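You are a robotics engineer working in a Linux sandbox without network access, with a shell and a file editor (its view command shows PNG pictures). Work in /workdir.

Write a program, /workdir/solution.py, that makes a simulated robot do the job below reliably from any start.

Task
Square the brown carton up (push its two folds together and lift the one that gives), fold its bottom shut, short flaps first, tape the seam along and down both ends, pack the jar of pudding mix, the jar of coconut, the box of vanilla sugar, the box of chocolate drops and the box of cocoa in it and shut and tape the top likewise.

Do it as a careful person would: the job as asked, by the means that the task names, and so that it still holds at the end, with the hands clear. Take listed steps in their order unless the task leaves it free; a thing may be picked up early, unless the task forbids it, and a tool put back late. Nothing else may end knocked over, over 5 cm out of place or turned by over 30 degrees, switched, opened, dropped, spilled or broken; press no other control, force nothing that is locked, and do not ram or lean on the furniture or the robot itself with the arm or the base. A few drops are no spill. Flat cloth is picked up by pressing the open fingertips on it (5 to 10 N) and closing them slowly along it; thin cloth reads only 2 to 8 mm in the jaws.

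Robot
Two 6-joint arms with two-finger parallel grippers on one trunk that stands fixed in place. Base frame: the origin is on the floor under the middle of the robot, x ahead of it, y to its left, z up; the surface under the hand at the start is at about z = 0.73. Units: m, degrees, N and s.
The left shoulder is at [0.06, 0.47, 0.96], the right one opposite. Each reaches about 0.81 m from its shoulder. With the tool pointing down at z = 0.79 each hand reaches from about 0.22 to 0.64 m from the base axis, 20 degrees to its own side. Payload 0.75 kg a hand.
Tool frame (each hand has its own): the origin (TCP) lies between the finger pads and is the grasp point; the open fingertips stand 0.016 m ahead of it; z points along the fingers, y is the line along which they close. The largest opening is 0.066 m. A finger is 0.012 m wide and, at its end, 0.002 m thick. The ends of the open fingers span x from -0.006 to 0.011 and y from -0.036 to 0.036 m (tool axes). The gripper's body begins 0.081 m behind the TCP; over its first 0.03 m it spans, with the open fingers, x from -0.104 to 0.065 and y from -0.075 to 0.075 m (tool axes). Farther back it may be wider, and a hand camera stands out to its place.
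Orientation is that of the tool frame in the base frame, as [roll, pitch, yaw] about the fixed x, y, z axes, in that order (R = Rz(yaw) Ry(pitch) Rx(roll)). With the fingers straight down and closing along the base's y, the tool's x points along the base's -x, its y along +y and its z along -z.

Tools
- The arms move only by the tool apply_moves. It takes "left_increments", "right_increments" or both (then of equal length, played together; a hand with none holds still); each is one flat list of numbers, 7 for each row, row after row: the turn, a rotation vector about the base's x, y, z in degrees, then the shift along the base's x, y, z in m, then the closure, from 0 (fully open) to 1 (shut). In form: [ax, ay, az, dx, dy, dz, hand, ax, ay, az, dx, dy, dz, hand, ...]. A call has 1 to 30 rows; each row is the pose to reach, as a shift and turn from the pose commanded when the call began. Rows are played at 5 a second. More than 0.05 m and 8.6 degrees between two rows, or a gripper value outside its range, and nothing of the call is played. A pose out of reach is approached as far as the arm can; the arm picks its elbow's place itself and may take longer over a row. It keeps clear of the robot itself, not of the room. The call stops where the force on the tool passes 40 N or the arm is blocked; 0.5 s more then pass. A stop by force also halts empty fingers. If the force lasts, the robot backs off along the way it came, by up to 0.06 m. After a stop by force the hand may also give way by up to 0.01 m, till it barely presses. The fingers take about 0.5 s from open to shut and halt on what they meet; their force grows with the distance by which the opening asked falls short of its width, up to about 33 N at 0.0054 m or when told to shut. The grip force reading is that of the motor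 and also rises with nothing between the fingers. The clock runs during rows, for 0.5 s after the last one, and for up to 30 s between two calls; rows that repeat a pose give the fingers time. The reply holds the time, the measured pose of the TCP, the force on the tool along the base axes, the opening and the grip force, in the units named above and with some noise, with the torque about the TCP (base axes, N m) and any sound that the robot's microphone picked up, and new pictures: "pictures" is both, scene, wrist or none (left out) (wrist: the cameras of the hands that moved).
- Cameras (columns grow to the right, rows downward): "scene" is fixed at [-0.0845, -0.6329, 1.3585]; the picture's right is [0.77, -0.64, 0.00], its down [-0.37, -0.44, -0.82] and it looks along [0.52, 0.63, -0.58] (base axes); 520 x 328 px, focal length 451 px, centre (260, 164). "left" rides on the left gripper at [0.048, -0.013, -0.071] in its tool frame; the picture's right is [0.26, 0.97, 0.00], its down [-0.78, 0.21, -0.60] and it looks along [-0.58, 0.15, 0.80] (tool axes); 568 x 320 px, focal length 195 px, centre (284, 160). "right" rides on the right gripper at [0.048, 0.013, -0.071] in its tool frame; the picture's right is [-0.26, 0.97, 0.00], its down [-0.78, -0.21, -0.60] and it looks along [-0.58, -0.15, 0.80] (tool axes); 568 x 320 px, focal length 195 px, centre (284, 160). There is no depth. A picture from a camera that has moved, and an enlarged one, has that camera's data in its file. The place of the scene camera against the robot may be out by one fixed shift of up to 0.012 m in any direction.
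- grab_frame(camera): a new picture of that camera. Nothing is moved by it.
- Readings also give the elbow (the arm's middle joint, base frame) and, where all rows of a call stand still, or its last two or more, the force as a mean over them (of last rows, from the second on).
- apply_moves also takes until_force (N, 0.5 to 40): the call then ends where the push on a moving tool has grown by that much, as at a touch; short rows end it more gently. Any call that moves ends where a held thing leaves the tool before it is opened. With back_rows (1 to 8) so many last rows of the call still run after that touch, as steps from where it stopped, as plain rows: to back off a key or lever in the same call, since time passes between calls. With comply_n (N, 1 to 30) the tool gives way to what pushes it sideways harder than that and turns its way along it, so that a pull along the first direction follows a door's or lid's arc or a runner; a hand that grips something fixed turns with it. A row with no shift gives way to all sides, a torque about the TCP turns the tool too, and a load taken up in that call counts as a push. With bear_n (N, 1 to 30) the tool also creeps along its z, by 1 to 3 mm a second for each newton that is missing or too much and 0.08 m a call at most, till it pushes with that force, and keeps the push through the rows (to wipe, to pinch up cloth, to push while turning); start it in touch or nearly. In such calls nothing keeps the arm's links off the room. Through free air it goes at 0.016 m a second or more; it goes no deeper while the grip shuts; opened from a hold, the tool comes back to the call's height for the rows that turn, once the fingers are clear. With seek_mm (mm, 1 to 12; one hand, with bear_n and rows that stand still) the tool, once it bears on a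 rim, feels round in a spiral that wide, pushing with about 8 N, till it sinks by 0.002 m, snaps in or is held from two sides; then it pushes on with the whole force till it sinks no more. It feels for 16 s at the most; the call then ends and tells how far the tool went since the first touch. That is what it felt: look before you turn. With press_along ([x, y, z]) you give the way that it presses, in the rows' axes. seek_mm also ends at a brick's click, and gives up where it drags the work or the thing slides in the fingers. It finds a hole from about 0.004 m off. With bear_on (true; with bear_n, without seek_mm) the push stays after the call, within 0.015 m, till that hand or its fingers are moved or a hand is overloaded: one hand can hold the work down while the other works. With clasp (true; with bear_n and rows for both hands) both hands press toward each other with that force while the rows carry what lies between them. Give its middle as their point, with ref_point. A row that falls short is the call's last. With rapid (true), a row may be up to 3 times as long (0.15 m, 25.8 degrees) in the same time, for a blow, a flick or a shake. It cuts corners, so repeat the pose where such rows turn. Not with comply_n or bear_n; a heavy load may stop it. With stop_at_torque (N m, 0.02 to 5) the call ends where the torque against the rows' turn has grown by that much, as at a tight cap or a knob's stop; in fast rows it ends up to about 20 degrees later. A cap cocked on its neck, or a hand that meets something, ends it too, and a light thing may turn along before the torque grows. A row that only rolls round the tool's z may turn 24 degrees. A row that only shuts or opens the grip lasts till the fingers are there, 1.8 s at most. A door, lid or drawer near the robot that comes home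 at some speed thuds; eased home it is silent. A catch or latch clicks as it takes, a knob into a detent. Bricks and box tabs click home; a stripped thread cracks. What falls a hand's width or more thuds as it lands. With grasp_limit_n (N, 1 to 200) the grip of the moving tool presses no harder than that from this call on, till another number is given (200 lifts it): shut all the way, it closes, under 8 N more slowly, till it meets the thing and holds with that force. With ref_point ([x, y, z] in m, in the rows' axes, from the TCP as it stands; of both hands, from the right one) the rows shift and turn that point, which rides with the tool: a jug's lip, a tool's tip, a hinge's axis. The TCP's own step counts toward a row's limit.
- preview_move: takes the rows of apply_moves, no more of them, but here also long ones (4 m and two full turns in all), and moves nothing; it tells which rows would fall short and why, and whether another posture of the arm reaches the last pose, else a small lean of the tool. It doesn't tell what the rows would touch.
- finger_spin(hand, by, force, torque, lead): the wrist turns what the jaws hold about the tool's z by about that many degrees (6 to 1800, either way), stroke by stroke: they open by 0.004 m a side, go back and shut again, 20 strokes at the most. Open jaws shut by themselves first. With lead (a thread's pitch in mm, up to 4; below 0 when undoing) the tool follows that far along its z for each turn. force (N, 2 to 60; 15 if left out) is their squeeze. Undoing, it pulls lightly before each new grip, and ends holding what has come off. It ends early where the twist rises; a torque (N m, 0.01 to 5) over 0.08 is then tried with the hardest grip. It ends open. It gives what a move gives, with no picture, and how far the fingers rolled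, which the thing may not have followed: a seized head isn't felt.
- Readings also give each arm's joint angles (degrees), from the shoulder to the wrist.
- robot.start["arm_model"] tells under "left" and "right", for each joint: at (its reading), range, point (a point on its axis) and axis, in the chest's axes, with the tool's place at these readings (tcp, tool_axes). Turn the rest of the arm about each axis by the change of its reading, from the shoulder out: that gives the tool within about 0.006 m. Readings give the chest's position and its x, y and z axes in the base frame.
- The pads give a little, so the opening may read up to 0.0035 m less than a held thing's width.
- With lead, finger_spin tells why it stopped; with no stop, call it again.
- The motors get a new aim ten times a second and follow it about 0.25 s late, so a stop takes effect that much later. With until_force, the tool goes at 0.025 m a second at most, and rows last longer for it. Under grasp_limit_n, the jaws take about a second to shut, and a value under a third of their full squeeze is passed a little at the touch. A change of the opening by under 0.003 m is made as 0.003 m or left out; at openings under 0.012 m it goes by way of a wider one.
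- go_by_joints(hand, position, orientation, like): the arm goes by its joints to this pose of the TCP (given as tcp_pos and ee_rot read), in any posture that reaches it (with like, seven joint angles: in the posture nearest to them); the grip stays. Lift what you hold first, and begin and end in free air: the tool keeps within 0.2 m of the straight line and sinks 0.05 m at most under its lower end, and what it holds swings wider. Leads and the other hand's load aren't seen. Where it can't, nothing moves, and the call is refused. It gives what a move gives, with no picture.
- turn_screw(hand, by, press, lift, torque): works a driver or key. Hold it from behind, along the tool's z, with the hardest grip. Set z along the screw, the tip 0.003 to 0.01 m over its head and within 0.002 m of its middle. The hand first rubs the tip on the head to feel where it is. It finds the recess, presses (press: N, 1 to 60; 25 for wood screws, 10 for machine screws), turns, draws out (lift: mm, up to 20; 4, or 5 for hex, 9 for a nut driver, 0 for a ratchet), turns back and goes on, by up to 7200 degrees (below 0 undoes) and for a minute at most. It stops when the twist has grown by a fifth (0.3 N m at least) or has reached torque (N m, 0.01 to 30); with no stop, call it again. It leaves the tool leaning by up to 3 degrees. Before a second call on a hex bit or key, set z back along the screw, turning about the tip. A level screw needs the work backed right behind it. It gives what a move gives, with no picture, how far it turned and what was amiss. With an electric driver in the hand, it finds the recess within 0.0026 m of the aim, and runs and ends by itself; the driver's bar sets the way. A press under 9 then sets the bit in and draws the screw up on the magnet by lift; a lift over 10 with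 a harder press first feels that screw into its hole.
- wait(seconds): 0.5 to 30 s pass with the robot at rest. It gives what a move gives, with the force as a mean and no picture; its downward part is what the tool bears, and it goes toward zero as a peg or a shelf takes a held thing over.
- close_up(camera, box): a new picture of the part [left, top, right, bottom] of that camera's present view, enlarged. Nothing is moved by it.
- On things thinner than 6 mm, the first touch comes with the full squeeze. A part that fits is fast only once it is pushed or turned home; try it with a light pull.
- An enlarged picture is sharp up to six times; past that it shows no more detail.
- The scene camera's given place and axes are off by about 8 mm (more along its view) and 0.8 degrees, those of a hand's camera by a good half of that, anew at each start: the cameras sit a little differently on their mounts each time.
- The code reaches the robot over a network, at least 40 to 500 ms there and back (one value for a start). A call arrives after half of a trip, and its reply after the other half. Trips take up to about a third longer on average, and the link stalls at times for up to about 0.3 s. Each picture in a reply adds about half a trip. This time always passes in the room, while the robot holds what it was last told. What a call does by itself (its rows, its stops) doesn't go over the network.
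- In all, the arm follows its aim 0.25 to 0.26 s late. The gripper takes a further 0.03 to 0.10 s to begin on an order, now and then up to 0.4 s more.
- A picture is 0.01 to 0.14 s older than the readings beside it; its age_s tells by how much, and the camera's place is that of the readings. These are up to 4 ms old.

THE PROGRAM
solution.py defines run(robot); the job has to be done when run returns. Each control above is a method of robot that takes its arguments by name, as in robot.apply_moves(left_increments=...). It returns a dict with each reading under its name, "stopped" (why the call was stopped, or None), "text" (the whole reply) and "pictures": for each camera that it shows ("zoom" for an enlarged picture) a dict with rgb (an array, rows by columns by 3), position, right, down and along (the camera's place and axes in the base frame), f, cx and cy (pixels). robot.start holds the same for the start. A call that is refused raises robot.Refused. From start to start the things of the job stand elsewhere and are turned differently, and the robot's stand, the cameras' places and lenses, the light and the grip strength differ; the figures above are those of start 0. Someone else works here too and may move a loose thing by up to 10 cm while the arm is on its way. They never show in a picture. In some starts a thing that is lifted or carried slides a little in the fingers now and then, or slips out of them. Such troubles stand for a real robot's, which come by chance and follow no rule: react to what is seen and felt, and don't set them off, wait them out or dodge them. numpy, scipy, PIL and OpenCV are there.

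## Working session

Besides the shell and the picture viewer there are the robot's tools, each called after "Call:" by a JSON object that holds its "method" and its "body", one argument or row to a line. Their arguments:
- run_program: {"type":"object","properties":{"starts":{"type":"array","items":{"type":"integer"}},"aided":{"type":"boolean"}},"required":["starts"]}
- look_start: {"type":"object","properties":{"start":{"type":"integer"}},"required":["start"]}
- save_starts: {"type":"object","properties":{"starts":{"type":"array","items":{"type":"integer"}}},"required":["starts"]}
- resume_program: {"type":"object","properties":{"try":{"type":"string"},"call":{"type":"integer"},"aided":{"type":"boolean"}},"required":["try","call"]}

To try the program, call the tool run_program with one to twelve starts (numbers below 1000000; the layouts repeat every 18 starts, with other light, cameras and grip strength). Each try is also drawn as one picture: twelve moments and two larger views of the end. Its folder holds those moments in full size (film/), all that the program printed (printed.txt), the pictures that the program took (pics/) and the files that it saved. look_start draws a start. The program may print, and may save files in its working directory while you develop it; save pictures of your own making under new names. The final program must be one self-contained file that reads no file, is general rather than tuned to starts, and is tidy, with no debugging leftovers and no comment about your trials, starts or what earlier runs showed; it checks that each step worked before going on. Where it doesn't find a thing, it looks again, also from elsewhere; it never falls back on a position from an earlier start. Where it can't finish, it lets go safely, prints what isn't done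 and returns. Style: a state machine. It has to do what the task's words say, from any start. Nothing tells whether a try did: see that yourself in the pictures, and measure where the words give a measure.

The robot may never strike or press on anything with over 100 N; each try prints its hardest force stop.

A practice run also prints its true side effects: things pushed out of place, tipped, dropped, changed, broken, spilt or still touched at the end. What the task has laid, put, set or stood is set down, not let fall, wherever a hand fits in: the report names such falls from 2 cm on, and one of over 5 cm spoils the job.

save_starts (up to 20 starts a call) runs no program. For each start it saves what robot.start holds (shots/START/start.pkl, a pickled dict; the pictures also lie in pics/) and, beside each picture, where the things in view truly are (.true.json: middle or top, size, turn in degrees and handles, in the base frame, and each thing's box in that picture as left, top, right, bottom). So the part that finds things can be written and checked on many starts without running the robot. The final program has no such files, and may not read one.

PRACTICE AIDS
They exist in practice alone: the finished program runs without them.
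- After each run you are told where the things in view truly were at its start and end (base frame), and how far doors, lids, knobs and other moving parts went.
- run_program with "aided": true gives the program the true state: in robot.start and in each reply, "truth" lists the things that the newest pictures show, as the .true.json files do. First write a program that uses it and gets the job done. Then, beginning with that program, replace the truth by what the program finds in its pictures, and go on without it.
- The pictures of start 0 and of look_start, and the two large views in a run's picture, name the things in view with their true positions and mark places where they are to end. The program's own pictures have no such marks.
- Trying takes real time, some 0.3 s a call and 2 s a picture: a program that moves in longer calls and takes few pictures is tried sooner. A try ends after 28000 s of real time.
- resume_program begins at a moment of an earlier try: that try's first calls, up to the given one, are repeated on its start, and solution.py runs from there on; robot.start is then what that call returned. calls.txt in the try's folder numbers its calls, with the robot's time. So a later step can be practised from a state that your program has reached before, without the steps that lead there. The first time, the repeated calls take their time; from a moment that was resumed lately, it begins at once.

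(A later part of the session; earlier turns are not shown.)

Call:
{"method": "run_program", "body": {
  "starts": [0,1,2,4,5,6,8,10,11,12,14,16],
  "aided": true
}}

```text
start 0: the program ran to its end; ended at 155 s after 85 calls; force stops 0; side effects: none; picture: runs/078_start0/film.png
truly, at the start (base frame, m): jar of pudding mix middle [0.321, 0.073, 0.763], turned -173.0 degrees; brown carton inside top [0.38, -0.115, 0.808], turned -90.0 degrees; jar of coconut middle [0.484, 0.299, 0.763], turned 58.0 degrees; box of vanilla sugar middle [0.42, 0.051, 0.748], turned 165.0 degrees; box of chocolate drops middle [0.613, 0.134, 0.749], turned -14.0 degrees; box of cocoa middle [0.597, -0.011, 0.761], turned 145.0 degrees; brown carton front bottom flap middle [0.336, -0.115, 0.732], turned to 0.0 degrees (shut 90.0, open 0.0); brown carton back wall middle [0.425, -0.265, 0.741], turned to 178.0 degrees (shut 90.0, open 0.0); brown carton left wall middle [0.425, -0.08, 0.738], turned to 2.0 degrees (shut 90.0, open 0.0); brown carton left bottom flap middle [0.34, -0.08, 0.738], turned to 0.0 degrees (shut 90.0, open 0.0); brown carton back bottom flap middle [0.336, -0.265, 0.741], turned to 0.0 degrees (shut 90.0, open 0.0); brown carton right wall middle [0.425, -0.3, 0.734], turned to 2.0 degrees (shut 90.0, open 0.0); brown carton right bottom flap middle [0.34, -0.3, 0.734], turned to -0.0 degrees (shut 90.0, open 0.0); brown carton front top flap middle [0.514, -0.115, 0.732], turned to 0.0 degrees (shut 90.0, open 0.0); brown carton left top flap middle [0.51, -0.08, 0.738], turned to 0.0 degrees (shut 90.0, open 0.0); brown carton back top flap middle [0.514, -0.265, 0.741], turned to 0.0 degrees (shut 90.0, open 0.0)
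truly, at the end (base frame, m): jar of pudding mix middle [0.367, 0.3, 0.763], turned -145.0 degrees; brown carton inside top [0.38, -0.115, 0.808], turned -90.0 degrees; jar of coconut middle [0.484, 0.299, 0.763], turned 58.0 degrees; box of vanilla sugar middle [0.528, 0.418, 0.748], turned -152.0 degrees; box of chocolate drops middle [0.488, 0.517, 0.749], turned 24.0 degrees; box of cocoa middle [0.597, -0.011, 0.761], turned 145.0 degrees; red tape gun middle [0.454, -0.531, 0.759], turned 10.0 degrees; brown carton right wall middle [0.425, -0.3, 0.734], turned to 2.0 degrees (shut 90.0, open 0.0); brown carton right bottom flap middle [0.34, -0.3, 0.734], turned to -0.0 degrees (shut 90.0, open 0.0); brown carton right top flap middle [0.51, -0.3, 0.734], turned to -0.0 degrees (shut 90.0, open 0.0); brown carton back wall middle [0.425, -0.265, 0.741], turned to 178.0 degrees (shut 90.0, open 0.0); brown carton back bottom flap middle [0.336, -0.265, 0.741], turned to 0.0 degrees (shut 90.0, open 0.0); brown carton back top flap middle [0.514, -0.265, 0.741], turned to 0.0 degrees (shut 90.0, open 0.0)
truly, parts that move: brown carton front bottom flap turns from 90 (shut) to 0 (open) degrees: 0 at the start, 0 to 0 on the way, 0 at the end; brown carton back wall turns from 90 (shut) to 0 (open) degrees: 178 at the start, 178 to 178 on the way, 178 at the end; brown carton left wall turns from 90 (shut) to 0 (open) degrees: 2 at the start, 2 to 2 on the way, 2 at the end; brown carton left bottom flap turns from 90 (shut) to 0 (open) degrees: 0 at the start, 0 to 0 on the way, 0 at the end; brown carton back bottom flap turns from 90 (shut) to 0 (open) degrees: 0 at the start, 0 to 0 on the way, 0 at the end; brown carton right wall turns from 90 (shut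) to 0 (open) degrees: 2 at the start, 2 to 2 on the way, 2 at the end; brown carton right bottom flap turns from 90 (shut) to 0 (open) degrees: -0 at the start, -0 to -0 on the way, -0 at the end; brown carton front top flap turns from 90 (shut) to 0 (open) degrees: 0 at the start, 0 to 0 on the way, 0 at the end

start 1: the program ran to its end; ended at 185 s after 109 calls; force stops 0; side effects: none; picture: runs/078_start1/film.png
truly, at the start (base frame, m): jar of pudding mix middle [0.57, 0.091, 0.763], turned -45.0 degrees; brown carton inside top [0.305, -0.232, 0.808], turned -76.0 degrees; jar of coconut middle [0.331, 0.013, 0.763], turned 103.0 degrees; box of vanilla sugar middle [0.553, -0.076, 0.748], turned 114.0 degrees; box of chocolate drops middle [0.441, 0.024, 0.749], turned -95.0 degrees; box of cocoa middle [0.309, 0.091, 0.761], turned -104.0 degrees; brown carton back wall middle [0.385, -0.367, 0.741], turned to 178.0 degrees (shut 90.0, open 0.0); brown carton back top flap middle [0.471, -0.345, 0.741], turned to 0.0 degrees (shut 90.0, open 0.0); brown carton left wall middle [0.339, -0.187, 0.738], turned to 2.0 degrees (shut 90.0, open 0.0); brown carton back bottom flap middle [0.299, -0.389, 0.741], turned to 0.0 degrees (shut 90.0, open 0.0); brown carton front top flap middle [0.434, -0.199, 0.732], turned to 0.0 degrees (shut 90.0, open 0.0); brown carton left top flap middle [0.421, -0.166, 0.738], turned to 0.0 degrees (shut 90.0, open 0.0); brown carton front bottom flap middle [0.262, -0.243, 0.732], turned to 0.0 degrees (shut 90.0, open 0.0); brown carton left bottom flap middle [0.257, -0.208, 0.738], turned to 0.0 degrees (shut 90.0, open 0.0); carton leaflet middle [0.728, -0.344, 0.863], turned -97.0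 degrees
truly, at the end (base frame, m): jar of pudding mix middle [0.48, 0.563, 0.763], turned 4.0 degrees; brown carton inside top [0.305, -0.232, 0.808], turned -76.0 degrees; jar of coconut middle [0.476, 0.42, 0.763], turned 155.0 degrees; box of vanilla sugar middle [0.499, -0.136, 0.748], turned 115.0 degrees; box of chocolate drops middle [0.557, 0.339, 0.749], turned -60.0 degrees; box of cocoa middle [0.436, 0.302, 0.761], turned -72.0 degrees; brown carton left top flap middle [0.421, -0.166, 0.738], turned to 0.0 degrees (shut 90.0, open 0.0); brown carton front top flap middle [0.434, -0.199, 0.732], turned to 0.0 degrees (shut 90.0, open 0.0); brown carton left wall middle [0.339, -0.187, 0.738], turned to 2.0 degrees (shut 90.0, open 0.0); brown carton back top flap middle [0.471, -0.345, 0.741], turned to 0.0 degrees (shut 90.0, open 0.0); carton leaflet middle [0.728, -0.344, 0.863], turned -97.0 degrees; brown carton left bottom flap middle [0.257, -0.208, 0.738], turned to 0.0 degrees (shut 90.0, open 0.0); brown carton back wall middle [0.385, -0.367, 0.741], turned to 178.0 degrees (shut 90.0, open 0.0); brown carton front bottom flap middle [0.262, -0.243, 0.732], turned to 0.0 degrees (shut 90.0, open 0.0); brown carton back bottom flap middle [0.299, -0.389, 0.741], turned to 0.0 degrees (shut 90.0, open 0.0)
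truly, parts that move: brown carton back wall turns from 90 (shut) to 0 (open) degrees: 178 at the start, 178 to 178 on the way, 178 at the end; brown carton back top flap turns from 90 (shut) to 0 (open) degrees: 0 at the start, 0 to 0 on the way, 0 at the end; brown carton left wall turns from 90 (shut) to 0 (open) degrees: 2 at the start, 2 to 2 on the way, 2 at the end; brown carton back bottom flap turns from 90 (shut) to 0 (open) degrees: 0 at the start, 0 to 0 on the way, 0 at the end; brown carton front top flap turns from 90 (shut) to 0 (open) degrees: 0 at the start, 0 to 0 on the way, 0 at the end; brown carton left top flap turns from 90 (shut) to 0 (open) degrees: 0 at the start, 0 to 0 on the way, 0 at the end; brown carton front bottom flap turns from 90 (shut) to 0 (open) degrees: 0 at the start, 0 to 0 on the way, 0 at the end; brown carton left bottom flap turns from 90 (shut) to 0 (open) degrees: 0 at the start, 0 to 0 on the way, 0 at the end

start 2: the program ran to its end; ended at 137 s after 72 calls; force stops 0; side effects: none; picture: runs/078_start2/film.png
truly, at the start (base frame, m): jar of pudding mix middle [0.364, 0.154, 0.763], turned 10.0 degrees; brown carton inside top [0.43, -0.065, 0.808], turned -90.0 degrees; jar of coconut middle [0.508, 0.354, 0.763], turned 98.0 degrees; box of vanilla sugar middle [0.673, 0.207, 0.748], turned -110.0 degrees; box of chocolate drops middle [0.559, 0.189, 0.749], turned 48.0 degrees; box of cocoa middle [0.37, 0.32, 0.761], turned -13.0 degrees; brown carton front bottom flap middle [0.386, -0.065, 0.732], turned to 0.0 degrees (shut 90.0, open 0.0); brown carton left bottom flap middle [0.39, -0.03, 0.738], turned to 0.0 degrees (shut 90.0, open 0.0); brown carton back bottom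 flap middle [0.386, -0.215, 0.741], turned to 0.0 degrees (shut 90.0, open 0.0); brown carton left wall middle [0.475, -0.03, 0.738], turned to 2.0 degrees (shut 90.0, open 0.0); brown carton back wall middle [0.475, -0.215, 0.741], turned to 178.0 degrees (shut 90.0, open 0.0); brown carton left top flap middle [0.56, -0.03, 0.738], turned to 0.0 degrees (shut 90.0, open 0.0); brown carton front top flap middle [0.564, -0.065, 0.732], turned to 0.0 degrees (shut 90.0, open 0.0); brown carton back top flap middle [0.564, -0.215, 0.741], turned to 0.0 degrees (shut 90.0, open 0.0)
truly, at the end (base frame, m): jar of pudding mix middle [0.479, 0.484, 0.763], turned 58.0 degrees; brown carton inside top [0.43, -0.065, 0.808], turned -90.0 degrees; jar of coconut middle [0.508, 0.354, 0.763], turned 98.0 degrees; box of vanilla sugar middle [0.673, 0.207, 0.748], turned -110.0 degrees; box of chocolate drops middle [0.457, 0.624, 0.749], turned 98.0 degrees; box of cocoa middle [0.37, 0.32, 0.761], turned -13.0 degrees; red tape gun middle [0.504, -0.481, 0.759], turned 10.0 degrees; brown carton right wall middle [0.475, -0.25, 0.734], turned to 2.0 degrees (shut 90.0, open 0.0); brown carton back bottom flap middle [0.386, -0.215, 0.741], turned to 0.0 degrees (shut 90.0, open 0.0); brown carton right top flap middle [0.56, -0.25, 0.734], turned to -0.0 degrees (shut 90.0, open 0.0); brown carton back wall middle [0.475, -0.215, 0.741], turned to 178.0 degrees (shut 90.0, open 0.0)
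truly, parts that move: brown carton front bottom flap turns from 90 (shut) to 0 (open) degrees: 0 at the start, 0 to 0 on the way, 0 at the end; brown carton left bottom flap turns from 90 (shut) to 0 (open) degrees: 0 at the start, 0 to 0 on the way, 0 at the end; brown carton back bottom flap turns from 90 (shut) to 0 (open) degrees: 0 at the start, 0 to 0 on the way, 0 at the end; brown carton left wall turns from 90 (shut) to 0 (open) degrees: 2 at the start, 2 to 2 on the way, 2 at the end; brown carton back wall turns from 90 (shut) to 0 (open) degrees: 178 at the start, 178 to 178 on the way, 178 at the end; brown carton left top flap turns from 90 (shut) to 0 (open) degrees: 0 at the start, 0 to 0 on the way, 0 at the end; brown carton front top flap turns from 90 (shut) to 0 (open) degrees: 0 at the start, 0 to 0 on the way, 0 at the end; brown carton back top flap turns from 90 (shut) to 0 (open) degrees: 0 at the start, 0 to 0 on the way, 0 at the end

start 4: the program ran to its end; ended at 481 s after 213 calls; force stops 0; side effects: none; picture: runs/078_start4/film.png
truly, at the start (base frame, m): brown carton middle [0.397, -0.267, 0.732], turned -94.0 degrees; jar of pudding mix middle [0.28, 0.176, 0.763], turned 153.0 degrees; brown carton inside top [0.352, -0.264, 0.808], turned -94.0 degrees; jar of coconut middle [0.367, 0.196, 0.763], turned 3.0 degrees; box of vanilla sugar middle [0.393, 0.018, 0.748], turned -107.0 degrees; box of chocolate drops middle [0.465, 0.025, 0.749], turned 101.0 degrees; box of cocoa middle [0.558, 0.048, 0.761], turned 88.0 degrees; brown carton left wall middle [0.399, -0.232, 0.738], turned to 2.0 degrees (shut 90.0, open 0.0); brown carton front bottom flap middle [0.308, -0.261, 0.732], turned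 to 0.0 degrees (shut 90.0, open 0.0); brown carton left bottom flap middle [0.314, -0.226, 0.738], turned to 0.0 degrees (shut 90.0, open 0.0); brown carton back wall middle [0.387, -0.416, 0.741], turned to 178.0 degrees (shut 90.0, open 0.0); brown carton back bottom flap middle [0.298, -0.41, 0.741], turned to 0.0 degrees (shut 90.0, open 0.0); brown carton left top flap middle [0.484, -0.237, 0.738], turned to 0.0 degrees (shut 90.0, open 0.0); brown carton front top flap middle [0.485, -0.273, 0.732], turned to 0.0 degrees (shut 90.0, open 0.0); brown carton back top flap middle [0.475, -0.422, 0.741], turned to 0.0 degrees (shut 90.0, open 0.0); carton leaflet middle [0.704, -0.29, 0.863], turned -90.0 degrees
truly, at the end (base frame, m): brown carton middle [0.339, -0.168, 0.856], turned -74.0 degrees; jar of pudding mix middle [0.451, 0.305, 0.763], turned -177.0 degrees; brown carton inside top [0.413, -0.147, 0.901], turned -74.0 degrees; jar of coconut middle [0.491, 0.423, 0.763], turned 38.0 degrees; box of vanilla sugar middle [0.31, 0.307, 0.748], turned -86.0 degrees; box of chocolate drops middle [0.47, 0.542, 0.749], turned 159.0 degrees; box of cocoa middle [0.436, 0.661, 0.761], turned 156.0 degrees; brown carton back bottom flap middle [0.485, -0.123, 0.945], turned to 1.5 degrees (shut 90.0, open 0.0); brown carton back wall middle [0.486, -0.122, 0.856], turned to 88.8 degrees (shut 90.0, open 0.0); brown carton left bottom flap middle [0.382, -0.037, 0.941], turned to -0.7 degrees (shut 90.0, open 0.0); brown carton right bottom flap middle [0.443, -0.252, 0.941], turned to 0.3 degrees (shut 90.0, open 0.0); brown carton front bottom flap middle [0.339, -0.168, 0.945], turned to 0.1 degrees (shut 90.0, open 0.0); brown carton left wall middle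 [0.382, -0.038, 0.856], turned to 91.2 degrees (shut 90.0, open 0.0); brown carton right wall middle [0.444, -0.253, 0.856], turned to 91.2 degrees (shut 90.0, open 0.0); brown carton back top flap middle [0.485, -0.123, 0.768], turned to 1.4 degrees (shut 90.0, open 0.0); brown carton left top flap middle [0.382, -0.037, 0.772], turned to -0.4 degrees (shut 90.0, open 0.0)
truly, parts that move: brown carton left wall turns from 90 (shut) to 0 (open) degrees: 2 at the start, 2 to 135 on the way, 91.2 at the end; brown carton front bottom flap turns from 90 (shut) to 0 (open) degrees: 0 at the start, -4.6 to 0.1 on the way, 0.1 at the end; brown carton left bottom flap turns from 90 (shut) to 0 (open) degrees: 0 at the start, -8.2 to 0.5 on the way, -0.7 at the end; brown carton back wall turns from 90 (shut) to 0 (open) degrees: 178 at the start, 45 to 178 on the way, 88.8 at the end; brown carton back bottom flap turns from 90 (shut) to 0 (open) degrees: 0 at the start, -8.4 to 1.7 on the way, 1.5 at the end; brown carton left top flap turns from 90 (shut) to 0 (open) degrees: 0 at the start, -0.5 to 0 on the way, -0.4 at the end; brown carton front top flap turns from 90 (shut) to 0 (open) degrees: 0 at the start, 0 to 1.9 on the way, 1.1 at the end; brown carton back top flap turns from 90 (shut) to 0 (open) degrees: 0 at the start, 0 to 1.4 on the way, 1.4 at the end

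start 5: the program ran to its end; ended at 102 s after 50 calls; force stops 0; side effects: none; picture: runs/078_start5/film.png
truly, at the start (base frame, m): brown carton middle [0.363, -0.14, 0.732], turned -86.0 degrees; jar of pudding mix middle [0.359, 0.111, 0.763], turned -153.0 degrees; brown carton inside top [0.319, -0.143, 0.808], turned -86.0 degrees; jar of coconut middle [0.374, 0.202, 0.763], turned 153.0 degrees; box of vanilla sugar middle [0.48, 0.06, 0.748], turned -127.0 degrees; box of chocolate drops middle [0.502, 0.17, 0.749], turned -12.0 degrees; box of cocoa middle [0.506, 0.253, 0.761], turned -93.0 degrees; brown carton left bottom flap middle [0.276, -0.11, 0.738], turned to 0.0 degrees (shut 90.0, open 0.0); brown carton front bottom flap middle [0.274, -0.146, 0.732], turned to 0.0 degrees (shut 90.0, open 0.0); brown carton left wall middle [0.361, -0.105, 0.738], turned to 2.0 degrees (shut 90.0, open 0.0); brown carton left top flap middle [0.446, -0.099, 0.738], turned to 0.0 degrees (shut 90.0, open 0.0); brown carton back bottom flap middle [0.284, -0.295, 0.741], turned to 0.0 degrees (shut 90.0, open 0.0); brown carton front top flap middle [0.452, -0.134, 0.732], turned to 0.0 degrees (shut 90.0, open 0.0); brown carton back wall middle [0.373, -0.29, 0.741], turned to 178.0 degrees (shut 90.0, open 0.0); brown carton back top flap middle [0.461, -0.284, 0.741], turned to 0.0 degrees (shut 90.0, open 0.0)
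truly, at the end (base frame, m): brown carton middle [0.363, -0.14, 0.732], turned -86.0 degrees; jar of pudding mix middle [0.359, 0.111, 0.763], turned -153.0 degrees; brown carton inside top [0.319, -0.143, 0.808], turned -86.0 degrees; jar of coconut middle [0.425, 0.176, 0.763], turned 152.0 degrees; box of vanilla sugar middle [0.48, 0.06, 0.748], turned -127.0 degrees; box of chocolate drops middle [0.502, 0.17, 0.749], turned -12.0 degrees; box of cocoa middle [0.506, 0.253, 0.761], turned -93.0 degrees; red tape gun middle [0.461, -0.517, 0.759], turned 8.0 degrees; brown carton left wall middle [0.361, -0.105, 0.738], turned to 2.0 degrees (shut 90.0, open 0.0); brown carton left top flap middle [0.446, -0.099, 0.738], turned to 0.0 degrees (shut 90.0, open 0.0); brown carton left bottom flap middle [0.276, -0.11, 0.738], turned to 0.0 degrees (shut 90.0, open 0.0); brown carton right top flap middle [0.46, -0.319, 0.734], turned to -0.0 degrees (shut 90.0, open 0.0); brown carton front top flap middle [0.452, -0.134, 0.732], turned to 0.0 degrees (shut 90.0, open 0.0); brown carton back wall middle [0.373, -0.29, 0.741], turned to 178.0 degrees (shut 90.0, open 0.0); brown carton front bottom flap middle [0.274, -0.146, 0.732], turned to 0.0 degrees (shut 90.0, open 0.0); brown carton back top flap middle [0.461, -0.284, 0.741], turned to 0.0 degrees (shut 90.0, open 0.0)
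truly, parts that move: brown carton left bottom flap turns from 90 (shut) to 0 (open) degrees: 0 at the start, 0 to 0 on the way, 0 at the end; brown carton front bottom flap turns from 90 (shut) to 0 (open) degrees: 0 at the start, 0 to 0 on the way, 0 at the end; brown carton left wall turns from 90 (shut) to 0 (open) degrees: 2 at the start, 2 to 2 on the way, 2 at the end; brown carton left top flap turns from 90 (shut) to 0 (open) degrees: 0 at the start, 0 to 0 on the way, 0 at the end; brown carton back bottom flap turns from 90 (shut) to 0 (open) degrees: 0 at the start, 0 to 0 on the way, 0 at the end; brown carton front top flap turns from 90 (shut) to 0 (open) degrees: 0 at the start, 0 to 0 on the way, 0 at the end; brown carton back wall turns from 90 (shut) to 0 (open) degrees: 178 at the start, 178 to 178 on the way, 178 at the end; brown carton back top flap turns from 90 (shut) to 0 (open) degrees: 0 at the start, 0 to 0 on the way, 0 at the end

start 6: the program ran to its end; ended at 440 s after 192 calls; force stops 0; side effects: none; picture: runs/078_start6/film.png
truly, at the start (base frame, m): brown carton middle [0.478, -0.082, 0.732], turned -80.0 degrees; jar of pudding mix middle [0.309, 0.116, 0.763], turned 13.0 degrees; brown carton inside top [0.434, -0.089, 0.808], turned -80.0 degrees; jar of coconut middle [0.399, 0.283, 0.763], turned 140.0 degrees; box of vanilla sugar middle [0.414, 0.16, 0.748], turned -124.0 degrees; box of chocolate drops middle [0.633, 0.156, 0.749], turned 112.0 degrees; box of cocoa middle [0.583, 0.255, 0.761], turned 130.0 degrees; brown carton left bottom flap middle [0.389, -0.062, 0.738], turned to 0.0 degrees (shut 90.0, open 0.0); brown carton front bottom flap middle [0.391, -0.097, 0.732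], turned to 0.0 degrees (shut 90.0, open 0.0); brown carton left wall middle [0.472, -0.047, 0.738], turned to 2.0 degrees (shut 90.0, open 0.0); brown carton back bottom flap middle [0.416, -0.245, 0.741], turned to 0.0 degrees (shut 90.0, open 0.0); brown carton back wall middle [0.504, -0.229, 0.741], turned to 178.0 degrees (shut 90.0, open 0.0); brown carton left top flap middle [0.556, -0.033, 0.738], turned to 0.0 degrees (shut 90.0, open 0.0); brown carton front top flap middle [0.566, -0.067, 0.732], turned to 0.0 degrees (shut 90.0, open 0.0)
truly, at the end (base frame, m): brown carton middle [0.439, -0.1, 0.732], turned -90.0 degrees; jar of pudding mix middle [0.486, 0.384, 0.763], turned 57.0 degrees; jar of coconut middle [0.399, 0.283, 0.763], turned 140.0 degrees; box of vanilla sugar middle [0.463, 0.504, 0.748], turned -78.0 degrees; box of chocolate drops middle [0.445, 0.624, 0.749], turned 163.0 degrees; box of cocoa middle [0.365, 0.423, 0.761], turned 143.0 degrees; brown carton back bottom flap middle [0.35, -0.123, 0.883], turned to 0.6 degrees (shut 90.0, open 0.0); brown carton back wall middle [0.439, -0.122, 0.884], turned to 98.7 degrees (shut 90.0, open 0.0); brown carton right bottom flap middle [0.355, -0.223, 0.807], turned to 0.3 degrees (shut 90.0, open 0.0); brown carton left bottom flap middle [0.353, 0.001, 0.808], turned to -0.2 degrees (shut 90.0, open 0.0); brown carton left wall middle [0.438, 0.001, 0.808], turned to 81.3 degrees (shut 90.0, open 0.0); brown carton right wall middle [0.44, -0.223, 0.808], turned to 81.3 degrees (shut 90.0, open 0.0); brown carton back top flap middle [0.528, -0.122, 0.884], turned to 0.0 degrees (shut 90.0, open 0.0); brown carton left top flap middle [0.523, 0.002, 0.808], turned to -0.5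 degrees (shut 90.0, open 0.0); brown carton right top flap middle [0.525, -0.222, 0.807], turned to 0.8 degrees (shut 90.0, open 0.0); brown carton front bottom flap middle [0.35, -0.1, 0.732], turned to 0.2 degrees (shut 90.0, open 0.0)
truly, parts that move: brown carton left bottom flap turns from 90 (shut) to 0 (open) degrees: 0 at the start, -8.2 to 0.1 on the way, -0.2 at the end; brown carton front bottom flap turns from 90 (shut) to 0 (open) degrees: 0 at the start, -5.1 to 0.3 on the way, 0.2 at the end; brown carton left wall turns from 90 (shut) to 0 (open) degrees: 2 at the start, 2 to 126.5 on the way, 81.3 at the end; brown carton back bottom flap turns from 90 (shut) to 0 (open) degrees: 0 at the start, -3.7 to 0.6 on the way, 0.6 at the end; brown carton back wall turns from 90 (shut) to 0 (open) degrees: 178 at the start, 53.5 to 178 on the way, 98.7 at the end; brown carton left top flap turns from 90 (shut) to 0 (open) degrees: 0 at the start, -0.6 to 0 on the way, -0.5 at the end; brown carton front top flap turns from 90 (shut) to 0 (open) degrees: 0 at the start, 0 to 1.9 on the way, 1.2 at the end; brown carton back top flap turns from 90 (shut) to 0 (open) degrees: 0 at the start, 0 to 0 on the way, 0 at the end

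start 8: the program ran to its end; ended at 646 s after 333 calls; force stops 0; side effects: carton back bottom is still touched; tape gun is still touched; picture: runs/078_start8/film.png
truly, at the start (base frame, m): brown carton middle [0.388, -0.12, 0.732], turned -94.0 degrees; jar of pudding mix middle [0.469, 0.168, 0.763], turned -107.0 degrees; brown carton inside top [0.343, -0.117, 0.808], turned -94.0 degrees; jar of coconut middle [0.322, 0.05, 0.763], turned 66.0 degrees; box of vanilla sugar middle [0.427, 0.044, 0.748], turned -156.0 degrees; box of chocolate drops middle [0.319, 0.199, 0.749], turned -146.0 degrees; box of cocoa middle [0.552, 0.012, 0.761], turned 34.0 degrees; brown carton back wall middle [0.377, -0.27, 0.741], turned to 178.0 degrees (shut 90.0, open 0.0); brown carton back top flap middle [0.466, -0.276, 0.741], turned to 0.0 degrees (shut 90.0, open 0.0); brown carton back bottom flap middle [0.289, -0.263, 0.741], turned to 0.0 degrees (shut 90.0, open 0.0); brown carton left wall middle [0.39, -0.085, 0.738], turned to 2.0 degrees (shut 90.0, open 0.0); brown carton front top flap middle [0.477, -0.127, 0.732], turned to 0.0 degrees (shut 90.0, open 0.0); brown carton front bottom flap middle [0.299, -0.114, 0.732], turned to 0.0 degrees (shut 90.0, open 0.0); brown carton left top flap middle [0.475, -0.091, 0.738], turned to 0.0 degrees (shut 90.0, open 0.0); brown carton left bottom flap middle [0.306, -0.079, 0.738], turned to 0.0 degrees (shut 90.0, open 0.0); red tape gun middle [0.436, -0.532, 0.759], turned -9.0 degrees
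truly, at the end (base frame, m): brown carton middle [0.333, -0.181, 0.856], turned -36.0 degrees; jar of pudding mix middle [0.344, 0.362, 0.763], turned -91.0 degrees; brown carton inside top [0.378, -0.119, 0.901], turned -36.0 degrees; jar of coconut middle [0.461, 0.443, 0.763], turned 120.0 degrees; box of vanilla sugar middle [0.463, 0.581, 0.748], turned -92.0 degrees; box of chocolate drops middle [0.445, 0.304, 0.749], turned -125.0 degrees; box of cocoa middle [0.363, 0.502, 0.761], turned 122.0 degrees; brown carton back bottom flap middle [0.405, -0.09, 0.907], turned to 90.3 degrees (shut 90.0, open 0.0); brown carton back wall middle [0.427, -0.059, 0.856], turned to 91.8 degrees (shut 90.0, open 0.0); red tape gun middle [0.279, -0.056, 1.01], turned -44.0 degrees; brown carton right bottom flap middle [0.44, -0.163, 0.903], turned to 90.0 degrees (shut 90.0, open 0.0); brown carton left bottom flap middle [0.32, -0.077, 0.903], turned to 90.0 degrees (shut 90.0, open 0.0); brown carton front bottom flap middle [0.356, -0.15, 0.907], turned to 90.3 degrees (shut 90.0, open 0.0); brown carton right wall middle [0.471, -0.186, 0.856], turned to 88.2 degrees (shut 90.0, open 0.0); brown carton left wall middle [0.29, -0.054, 0.856], turned to 88.2 degrees (shut 90.0, open 0.0); brown carton back top flap middle [0.427, -0.059, 0.768], turned to 0.1 degrees (shut 90.0, open 0.0)
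truly, parts that move: brown carton back wall turns from 90 (shut) to 0 (open) degrees: 178 at the start, 45 to 178 on the way, 91.8 at the end; brown carton back top flap turns from 90 (shut) to 0 (open) degrees: 0 at the start, -0.4 to 5.5 on the way, 0.1 at the end; brown carton back bottom flap turns from 90 (shut) to 0 (open) degrees: 0 at the start, -9.3 to 90.7 on the way, 90.3 at the end; brown carton left wall turns from 90 (shut) to 0 (open) degrees: 2 at the start, 2 to 135 on the way, 88.2 at the end; brown carton front top flap turns from 90 (shut) to 0 (open) degrees: 0 at the start, -3.6 to 1.7 on the way, -0.1 at the end; brown carton front bottom flap turns from 90 (shut) to 0 (open) degrees: 0 at the start, -4.5 to 90.3 on the way, 90.3 at the end; brown carton left top flap turns from 90 (shut) to 0 (open) degrees: 0 at the start, -0.5 to 0 on the way, -0.4 at the end; brown carton left bottom flap turns from 90 (shut) to 0 (open) degrees: 0 at the start, -8.7 to 132.2 on the way, 90 at the end

start 10: the program ran to its end; ended at 367 s after 182 calls; force stops 1, the hardest at 40 N; side effects: carton back is still touched; picture: runs/078_start10/film.png
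truly, at the start (base frame, m): brown carton middle [0.32, -0.133, 0.732], turned -74.0 degrees; jar of pudding mix middle [0.298, 0.097, 0.763], turned -29.0 degrees; brown carton inside top [0.277, -0.145, 0.808], turned -74.0 degrees; jar of coconut middle [0.477, 0.241, 0.763], turned 162.0 degrees; box of vanilla sugar middle [0.518, 0.142, 0.748], turned 174.0 degrees; box of chocolate drops middle [0.368, 0.21, 0.749], turned 81.0 degrees; box of cocoa middle [0.458, 0.059, 0.761], turned 12.0 degrees; brown carton left wall middle [0.31, -0.1, 0.738], turned to 2.0 degrees (shut 90.0, open 0.0); brown carton left top flap middle [0.392, -0.077, 0.738], turned to 0.0 degrees (shut 90.0, open 0.0); brown carton left bottom flap middle [0.228, -0.122, 0.738], turned to 0.0 degrees (shut 90.0, open 0.0); brown carton front top flap middle [0.405, -0.11, 0.732], turned to 0.0 degrees (shut 90.0, open 0.0); brown carton front bottom flap middle [0.234, -0.157, 0.732], turned to 0.0 degrees (shut 90.0, open 0.0); brown carton back wall middle [0.36, -0.278, 0.741], turned to 178.0 degrees (shut 90.0, open 0.0); brown carton back top flap middle [0.445, -0.254, 0.741], turned to 0.0 degrees (shut 90.0, open 0.0); brown carton back bottom flap middle [0.274, -0.302, 0.741], turned to 0.0 degrees (shut 90.0, open 0.0); red tape gun middle [0.426, -0.463, 0.759], turned 10.0 degrees
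truly, at the end (base frame, m): brown carton middle [0.428, -0.068, 0.732], turned -89.0 degrees; jar of pudding mix middle [0.48, 0.499, 0.763], turned 34.0 degrees; jar of coconut middle [0.359, 0.359, 0.763], turned 171.0 degrees; box of vanilla sugar middle [0.581, 0.396, 0.748], turned -157.0 degrees; box of chocolate drops middle [0.479, 0.356, 0.749], turned 106.0 degrees; box of cocoa middle [0.442, 0.618, 0.761], turned 80.0 degrees; brown carton left wall middle [0.426, 0.038, 0.809], turned to 85.4 degrees (shut 90.0, open 0.0); brown carton right wall middle [0.429, -0.186, 0.808], turned to 85.4 degrees (shut 90.0, open 0.0); brown carton back wall middle [0.428, -0.08, 0.885], turned to 94.6 degrees (shut 90.0, open 0.0); brown carton left top flap middle [0.511, 0.04, 0.809], turned to -0.7 degrees (shut 90.0, open 0.0); brown carton left bottom flap middle [0.341, 0.037, 0.809], turned to -0.5 degrees (shut 90.0, open 0.0); brown carton right top flap middle [0.514, -0.184, 0.808], turned to 0.8 degrees (shut 90.0, open 0.0); brown carton back top flap middle [0.517, -0.078, 0.885], turned to 0.0 degrees (shut 90.0, open 0.0); brown carton right bottom flap middle [0.344, -0.186, 0.808], turned to 0.7 degrees (shut 90.0, open 0.0); brown carton back bottom flap middle [0.339, -0.081, 0.885], turned to 0.1 degrees (shut 90.0, open 0.0); brown carton front bottom flap middle [0.339, -0.069, 0.732], turned to 0.5 degrees (shut 90.0, open 0.0)
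truly, parts that move: brown carton left wall turns from 90 (shut) to 0 (open) degrees: 2 at the start, 2 to 129 on the way, 85.4 at the end; brown carton left top flap turns from 90 (shut) to 0 (open) degrees: 0 at the start, -0.8 to 0 on the way, -0.7 at the end; brown carton left bottom flap turns from 90 (shut) to 0 (open) degrees: 0 at the start, -6.6 to 0.4 on the way, -0.5 at the end; brown carton front top flap turns from 90 (shut) to 0 (open) degrees: 0 at the start, 0 to 1.3 on the way, 1.1 at the end; brown carton front bottom flap turns from 90 (shut) to 0 (open) degrees: 0 at the start, -2.3 to 0.6 on the way, 0.5 at the end; brown carton back wall turns from 90 (shut) to 0 (open) degrees: 178 at the start, 51 to 178 on the way, 94.6 at the end; brown carton back top flap turns from 90 (shut) to 0 (open) degrees: 0 at the start, 0 to 0 on the way, 0 at the end; brown carton back bottom flap turns from 90 (shut) to 0 (open) degrees: 0 at the start, -3.3 to 0.1 on the way, 0.1 at the end

start 11: the program ran to its end; ended at 454 s after 191 calls; force stops 0; side effects: none; picture: runs/078_start11/film.png
truly, at the start (base frame, m): jar of pudding mix middle [0.426, 0.075, 0.763], turned 3.0 degrees; brown carton inside top [0.429, -0.106, 0.808], turned -81.0 degrees; jar of coconut middle [0.547, 0.086, 0.763], turned -21.0 degrees; box of vanilla sugar middle [0.337, 0.169, 0.748], turned 10.0 degrees; box of chocolate drops middle [0.513, 0.186, 0.749], turned -19.0 degrees; box of cocoa middle [0.358, 0.283, 0.761], turned -49.0 degrees; brown carton left bottom flap middle [0.383, -0.078, 0.738], turned to 0.0 degrees (shut 90.0, open 0.0); brown carton front bottom flap middle [0.385, -0.114, 0.732], turned to 0.0 degrees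 (shut 90.0, open 0.0); brown carton back bottom flap middle [0.41, -0.262, 0.741], turned to 0.0 degrees (shut 90.0, open 0.0); brown carton left wall middle [0.467, -0.064, 0.738], turned to 2.0 degrees (shut 90.0, open 0.0); brown carton back wall middle [0.497, -0.247, 0.741], turned to 178.0 degrees (shut 90.0, open 0.0); brown carton left top flap middle [0.551, -0.05, 0.738], turned to 0.0 degrees (shut 90.0, open 0.0); brown carton front top flap middle [0.56, -0.084, 0.732], turned to 0.0 degrees (shut 90.0, open 0.0); brown carton back top flap middle [0.585, -0.232, 0.741], turned to 0.0 degrees (shut 90.0, open 0.0)
truly, at the end (base frame, m): brown carton middle [0.436, -0.157, 0.732], turned -91.0 degrees; jar of pudding mix middle [0.448, 0.6, 0.763], turned 70.0 degrees; box of vanilla sugar middle [0.468, 0.362, 0.748], turned 44.0 degrees; box of chocolate drops middle [0.488, 0.501, 0.749], turned 18.0 degrees; box of cocoa middle [0.358, 0.283, 0.761], turned -49.0 degrees; brown carton back bottom flap middle [0.347, -0.167, 0.885], turned to 0.6 degrees (shut 90.0, open 0.0); brown carton back wall middle [0.436, -0.169, 0.885], turned to 94.7 degrees (shut 90.0, open 0.0); brown carton right bottom flap middle [0.35, -0.273, 0.808], turned to 0.2 degrees (shut 90.0, open 0.0); brown carton left bottom flap middle [0.353, -0.049, 0.809], turned to -0.3 degrees (shut 90.0, open 0.0); brown carton left wall middle [0.438, -0.051, 0.809], turned to 85.3 degrees (shut 90.0, open 0.0); brown carton right wall middle [0.434, -0.275, 0.808], turned to 85.3 degrees (shut 90.0, open 0.0); brown carton back top flap middle [0.525, -0.17, 0.885], turned to 0.0 degrees (shut 90.0, open 0.0); brown carton left top flap middle [0.523, -0.052, 0.809], turned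 to -0.4 degrees (shut 90.0, open 0.0); brown carton right top flap middle [0.519, -0.275, 0.808], turned to 0.6 degrees (shut 90.0, open 0.0); brown carton front bottom flap middle [0.347, -0.155, 0.732], turned to 0.1 degrees (shut 90.0, open 0.0); red tape gun middle [0.454, -0.531, 0.759], turned 10.0 degrees
truly, parts that move: brown carton left bottom flap turns from 90 (shut) to 0 (open) degrees: 0 at the start, -9.1 to 0.3 on the way, -0.3 at the end; brown carton front bottom flap turns from 90 (shut) to 0 (open) degrees: 0 at the start, -4.8 to 0.1 on the way, 0.1 at the end; brown carton back bottom flap turns from 90 (shut) to 0 (open) degrees: 0 at the start, -3.1 to 0.7 on the way, 0.6 at the end; brown carton left wall turns from 90 (shut) to 0 (open) degrees: 2 at the start, 2 to 129.9 on the way, 85.3 at the end; brown carton back wall turns from 90 (shut) to 0 (open) degrees: 178 at the start, 50.1 to 178 on the way, 94.7 at the end; brown carton left top flap turns from 90 (shut) to 0 (open) degrees: 0 at the start, -0.4 to 0 on the way, -0.4 at the end; brown carton front top flap turns from 90 (shut) to 0 (open) degrees: 0 at the start, 0 to 1.8 on the way, 1.2 at the end; brown carton back top flap turns from 90 (shut) to 0 (open) degrees: 0 at the start, 0 to 0 on the way, 0 at the end

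start 12: the program ran to its end; ended at 511 s after 230 calls; force stops 1, the hardest at 40 N; side effects: carton back bottom is still touched; picture: runs/078_start12/film.png
truly, at the start (base frame, m): brown carton middle [0.398, -0.211, 0.732], turned -103.0 degrees; jar of pudding mix middle [0.446, 0.033, 0.763], turned -50.0 degrees; brown carton inside top [0.355, -0.201, 0.808], turned -103.0 degrees; jar of coconut middle [0.326, 0.256, 0.763], turned 143.0 degrees; box of vanilla sugar middle [0.569, -0.057, 0.748], turned -37.0 degrees; box of chocolate drops middle [0.565, 0.143, 0.749], turned 172.0 degrees; box of cocoa middle [0.327, 0.155, 0.761], turned 54.0 degrees; brown carton back wall middle [0.366, -0.357, 0.741], turned to 178.0 degrees (shut 90.0, open 0.0); brown carton back bottom flap middle [0.279, -0.338, 0.741], turned to 0.0 degrees (shut 90.0, open 0.0); brown carton left wall middle [0.406, -0.176, 0.738], turned to 2.0 degrees (shut 90.0, open 0.0); brown carton front bottom flap middle [0.312, -0.191, 0.732], turned to 0.0 degrees (shut 90.0, open 0.0); brown carton back top flap middle [0.452, -0.376, 0.741], turned to 0.0 degrees (shut 90.0, open 0.0); brown carton left bottom flap middle [0.323, -0.158, 0.738], turned to 0.0 degrees (shut 90.0, open 0.0); brown carton front top flap middle [0.485, -0.23, 0.732], turned to 0.0 degrees (shut 90.0, open 0.0); brown carton left top flap middle [0.489, -0.195, 0.738], turned to 0.0 degrees (shut 90.0, open 0.0); red tape gun middle [0.494, -0.615, 0.759], turned 17.0 degrees
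truly, at the end (base frame, m): brown carton middle [0.366, -0.164, 0.862], turned -73.0 degrees; jar of pudding mix middle [0.469, 0.55, 0.763], turned 8.0 degrees; brown carton inside top [0.432, -0.144, 0.919], turned -73.0 degrees; jar of coconut middle [0.45, 0.308, 0.763], turned 158.0 degrees; box of vanilla sugar middle [0.568, 0.49, 0.748], turned 115.0 degrees; box of chocolate drops middle [0.352, 0.386, 0.749], turned -171.0 degrees; box of cocoa middle [0.469, 0.428, 0.761], turned 98.0 degrees; brown carton back bottom flap middle [0.499, -0.12, 0.975], turned to -2.6 degrees (shut 90.0, open 0.0); brown carton back wall middle [0.511, -0.117, 0.887], turned to 88.9 degrees (shut 90.0, open 0.0); brown carton left bottom flap middle [0.393, -0.036, 0.958], turned to -0.6 degrees (shut 90.0, open 0.0); brown carton right bottom flap middle [0.457, -0.251, 0.959], turned to 0.4 degrees (shut 90.0, open 0.0); brown carton front bottom flap middle [0.353, -0.167, 0.95], turned to 0.1 degrees (shut 90.0, open 0.0); brown carton left wall middle [0.407, -0.033, 0.874], turned to 91.1 degrees (shut 90.0, open 0.0); brown carton right wall middle [0.471, -0.247, 0.875], turned to 91.1 degrees (shut 90.0, open 0.0); brown carton back top flap middle [0.525, -0.113, 0.799], turned to 0.0 degrees (shut 90.0, open 0.0); brown carton left top flap middle [0.42, -0.03, 0.79], turned to 0.1 degrees (shut 90.0, open 0.0)
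truly, parts that move: brown carton back wall turns from 90 (shut) to 0 (open) degrees: 178 at the start, 45 to 178 on the way, 88.9 at the end; brown carton back bottom flap turns from 90 (shut) to 0 (open) degrees: 0 at the start, -7.8 to 1.9 on the way, -2.6 at the end; brown carton left wall turns from 90 (shut) to 0 (open) degrees: 2 at the start, 2 to 135 on the way, 91.1 at the end; brown carton front bottom flap turns from 90 (shut) to 0 (open) degrees: 0 at the start, -4.4 to 0.1 on the way, 0.1 at the end; brown carton back top flap turns from 90 (shut) to 0 (open) degrees: 0 at the start, 0 to 0 on the way, 0 at the end; brown carton left bottom flap turns from 90 (shut) to 0 (open) degrees: 0 at the start, -8 to 0.2 on the way, -0.6 at the end; brown carton front top flap turns from 90 (shut) to 0 (open) degrees: 0 at the start, 0 to 1.7 on the way, 1.1 at the end; brown carton left top flap turns from 90 (shut) to 0 (open) degrees: 0 at the start, -0.5 to 0.1 on the way, 0.1 at the end

start 14: the program ran to its end; ended at 263 s after 145 calls; force stops 1, the hardest at 40 N; side effects: carton back is still touched; picture: runs/078_start14/film.png
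truly, at the start (base frame, m): brown carton middle [0.375, -0.265, 0.732], turned -90.0 degrees; jar of pudding mix middle [0.285, -0.05, 0.763], turned -92.0 degrees; brown carton inside top [0.33, -0.265, 0.808], turned -90.0 degrees; jar of coconut middle [0.34, 0.114, 0.763], turned 56.0 degrees; box of vanilla sugar middle [0.369, -0.027, 0.748], turned 87.0 degrees; box of chocolate drops middle [0.535, -0.139, 0.749], turned -98.0 degrees; box of cocoa middle [0.517, 0.082, 0.761], turned 113.0 degrees; brown carton left wall middle [0.375, -0.23, 0.738], turned to 2.0 degrees (shut 90.0, open 0.0); brown carton back wall middle [0.375, -0.415, 0.741], turned to 178.0 degrees (shut 90.0, open 0.0); brown carton left bottom flap middle [0.29, -0.23, 0.738], turned to 0.0 degrees (shut 90.0, open 0.0); brown carton back bottom flap middle [0.286, -0.415, 0.741], turned to 0.0 degrees (shut 90.0, open 0.0); brown carton left top flap middle [0.46, -0.23, 0.738], turned to 0.0 degrees (shut 90.0, open 0.0); brown carton back top flap middle [0.464, -0.415, 0.741], turned to 0.0 degrees (shut 90.0, open 0.0); brown carton front bottom flap middle [0.286, -0.265, 0.732], turned to 0.0 degrees (shut 90.0, open 0.0); brown carton front top flap middle [0.464, -0.265, 0.732], turned to 0.0 degrees (shut 90.0, open 0.0); red tape gun middle [0.404, -0.681, 0.759], turned 10.0 degrees
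truly, at the end (base frame, m): brown carton middle [0.38, -0.261, 0.732], turned -90.0 degrees; jar of pudding mix middle [0.501, 0.418, 0.763], turned -36.0 degrees; brown carton inside top [0.336, -0.261, 0.809], turned -90.0 degrees; jar of coconut middle [0.458, 0.297, 0.763], turned 84.0 degrees; box of vanilla sugar middle [0.318, 0.299, 0.748], turned 112.0 degrees; box of chocolate drops middle [0.377, 0.418, 0.749], turned 23.0 degrees; box of cocoa middle [0.48, 0.556, 0.761], turned 163.0 degrees; brown carton back wall middle [0.38, -0.41, 0.741], turned to 178.0 degrees (shut 90.0, open 0.0); brown carton back top flap middle [0.469, -0.411, 0.741], turned to 0.0 degrees (shut 90.0, open 0.0); brown carton back bottom flap middle [0.291, -0.41, 0.741], turned to 0.0 degrees (shut 90.0, open 0.0); brown carton left wall middle [0.381, -0.225, 0.739], turned to 2.0 degrees (shut 90.0, open 0.0); brown carton front top flap middle [0.469, -0.261, 0.732], turned to 0.1 degrees (shut 90.0, open 0.0); brown carton front bottom flap middle [0.292, -0.26, 0.732], turned to 0.1 degrees (shut 90.0, open 0.0); brown carton left top flap middle [0.466, -0.226, 0.739], turned to 0.0 degrees (shut 90.0, open 0.0); brown carton left bottom flap middle [0.296, -0.225, 0.739], turned to 0.0 degrees (shut 90.0, open 0.0); carton leaflet middle [0.704, -0.34, 0.863], turned -90.0 degrees
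truly, parts that move: brown carton left wall turns from 90 (shut) to 0 (open) degrees: 2 at the start, 2 to 2 on the way, 2 at the end; brown carton back wall turns from 90 (shut) to 0 (open) degrees: 178 at the start, 178 to 178 on the way, 178 at the end; brown carton left bottom flap turns from 90 (shut) to 0 (open) degrees: 0 at the start, 0 to 0 on the way, 0 at the end; brown carton back bottom flap turns from 90 (shut) to 0 (open) degrees: 0 at the start, 0 to 0 on the way, 0 at the end; brown carton left top flap turns from 90 (shut) to 0 (open) degrees: 0 at the start, 0 to 0 on the way, 0 at the end; brown carton back top flap turns from 90 (shut) to 0 (open) degrees: 0 at the start, 0 to 0 on the way, 0 at the end; brown carton front bottom flap turns from 90 (shut) to 0 (open) degrees: 0 at the start, 0 to 0.1 on the way, 0.1 at the end; brown carton front top flap turns from 90 (shut) to 0 (open) degrees: 0 at the start, 0 to 0.1 on the way, 0.1 at the end

start 16: the program ran to its end; ended at 649 s after 341 calls; force stops 0; side effects: none; picture: runs/078_start16/film.png
truly, at the start (base frame, m): brown carton middle [0.367, -0.149, 0.732], turned -74.0 degrees; jar of pudding mix middle [0.379, 0.285, 0.763], turned 124.0 degrees; brown carton inside top [0.324, -0.161, 0.808], turned -74.0 degrees; jar of coconut middle [0.593, 0.09, 0.763], turned 61.0 degrees; box of vanilla sugar middle [0.339, 0.138, 0.748], turned -152.0 degrees; box of chocolate drops middle [0.44, 0.167, 0.749], turned 174.0 degrees; box of cocoa middle [0.463, 0.086, 0.761], turned 128.0 degrees; brown carton left wall middle [0.358, -0.115, 0.738], turned to 2.0 degrees (shut 90.0, open 0.0); brown carton back wall middle [0.407, -0.294, 0.741],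 turned to 178.0 degrees (shut 90.0, open 0.0); brown carton front bottom flap middle [0.282, -0.173, 0.732], turned to 0.0 degrees (shut 90.0, open 0.0); brown carton left bottom flap middle [0.276, -0.138, 0.738], turned to 0.0 degrees (shut 90.0, open 0.0); brown carton back bottom flap middle [0.322, -0.317, 0.741], turned to 0.0 degrees (shut 90.0, open 0.0); brown carton front top flap middle [0.453, -0.125, 0.732], turned to 0.0 degrees (shut 90.0, open 0.0); brown carton left top flap middle [0.44, -0.093, 0.738], turned to 0.0 degrees (shut 90.0, open 0.0); brown carton back top flap middle [0.493, -0.27, 0.741], turned to 0.0 degrees (shut 90.0, open 0.0)
truly, at the end (base frame, m): brown carton middle [0.293, -0.017, 0.843], turned 56.0 degrees; jar of pudding mix middle [0.379, 0.285, 0.763], turned 124.0 degrees; jar of coconut middle [0.272, 0.291, 0.763], turned 29.0 degrees; box of vanilla sugar middle [0.468, 0.375, 0.748], turned -115.0 degrees; box of chocolate drops middle [0.552, 0.295, 0.749], turned -167.0 degrees; brown carton left top flap middle [0.262, 0.09, 0.955], turned to -0.3 degrees (shut 90.0, open 0.0); brown carton left wall middle [0.333, 0.043, 0.955], turned to 87.5 degrees (shut 90.0, open 0.0); brown carton back top flap middle [0.304, 0.159, 0.844], turned to 1.1 degrees (shut 90.0, open 0.0); brown carton back wall middle [0.378, 0.111, 0.844], turned to 92.5 degrees (shut 90.0, open 0.0); brown carton front top flap middle [0.219, 0.032, 0.843], turned to 0.3 degrees (shut 90.0, open 0.0); brown carton front bottom flap middle [0.356, -0.013, 0.845], turned to 90.1 degrees (shut 90.0, open 0.0); brown carton right top flap middle [0.267, 0.098, 0.733], turned to 1.2 degrees (shut 90.0, open 0.0)
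truly, parts that move: brown carton left wall turns from 90 (shut) to 0 (open) degrees: 2 at the start, 2 to 131.1 on the way, 87.5 at the end; brown carton back wall turns from 90 (shut) to 0 (open) degrees: 178 at the start, 48.9 to 178 on the way, 92.5 at the end; brown carton front bottom flap turns from 90 (shut) to 0 (open) degrees: 0 at the start, -3.7 to 90.3 on the way, 90.1 at the end; brown carton left bottom flap turns from 90 (shut) to 0 (open) degrees: 0 at the start, -8.5 to 132.3 on the way, 89.8 at the end; brown carton back bottom flap turns from 90 (shut) to 0 (open) degrees: 0 at the start, -7.3 to 90.5 on the way, 90.1 at the end; brown carton front top flap turns from 90 (shut) to 0 (open) degrees: 0 at the start, -1.8 to 2.5 on the way, 0.3 at the end; brown carton left top flap turns from 90 (shut) to 0 (open) degrees: 0 at the start, -0.6 to 0 on the way, -0.3 at the end; brown carton back top flap turns from 90 (shut) to 0 (open) degrees: 0 at the start, 0 to 3.4 on the way, 1.1 at the end
```

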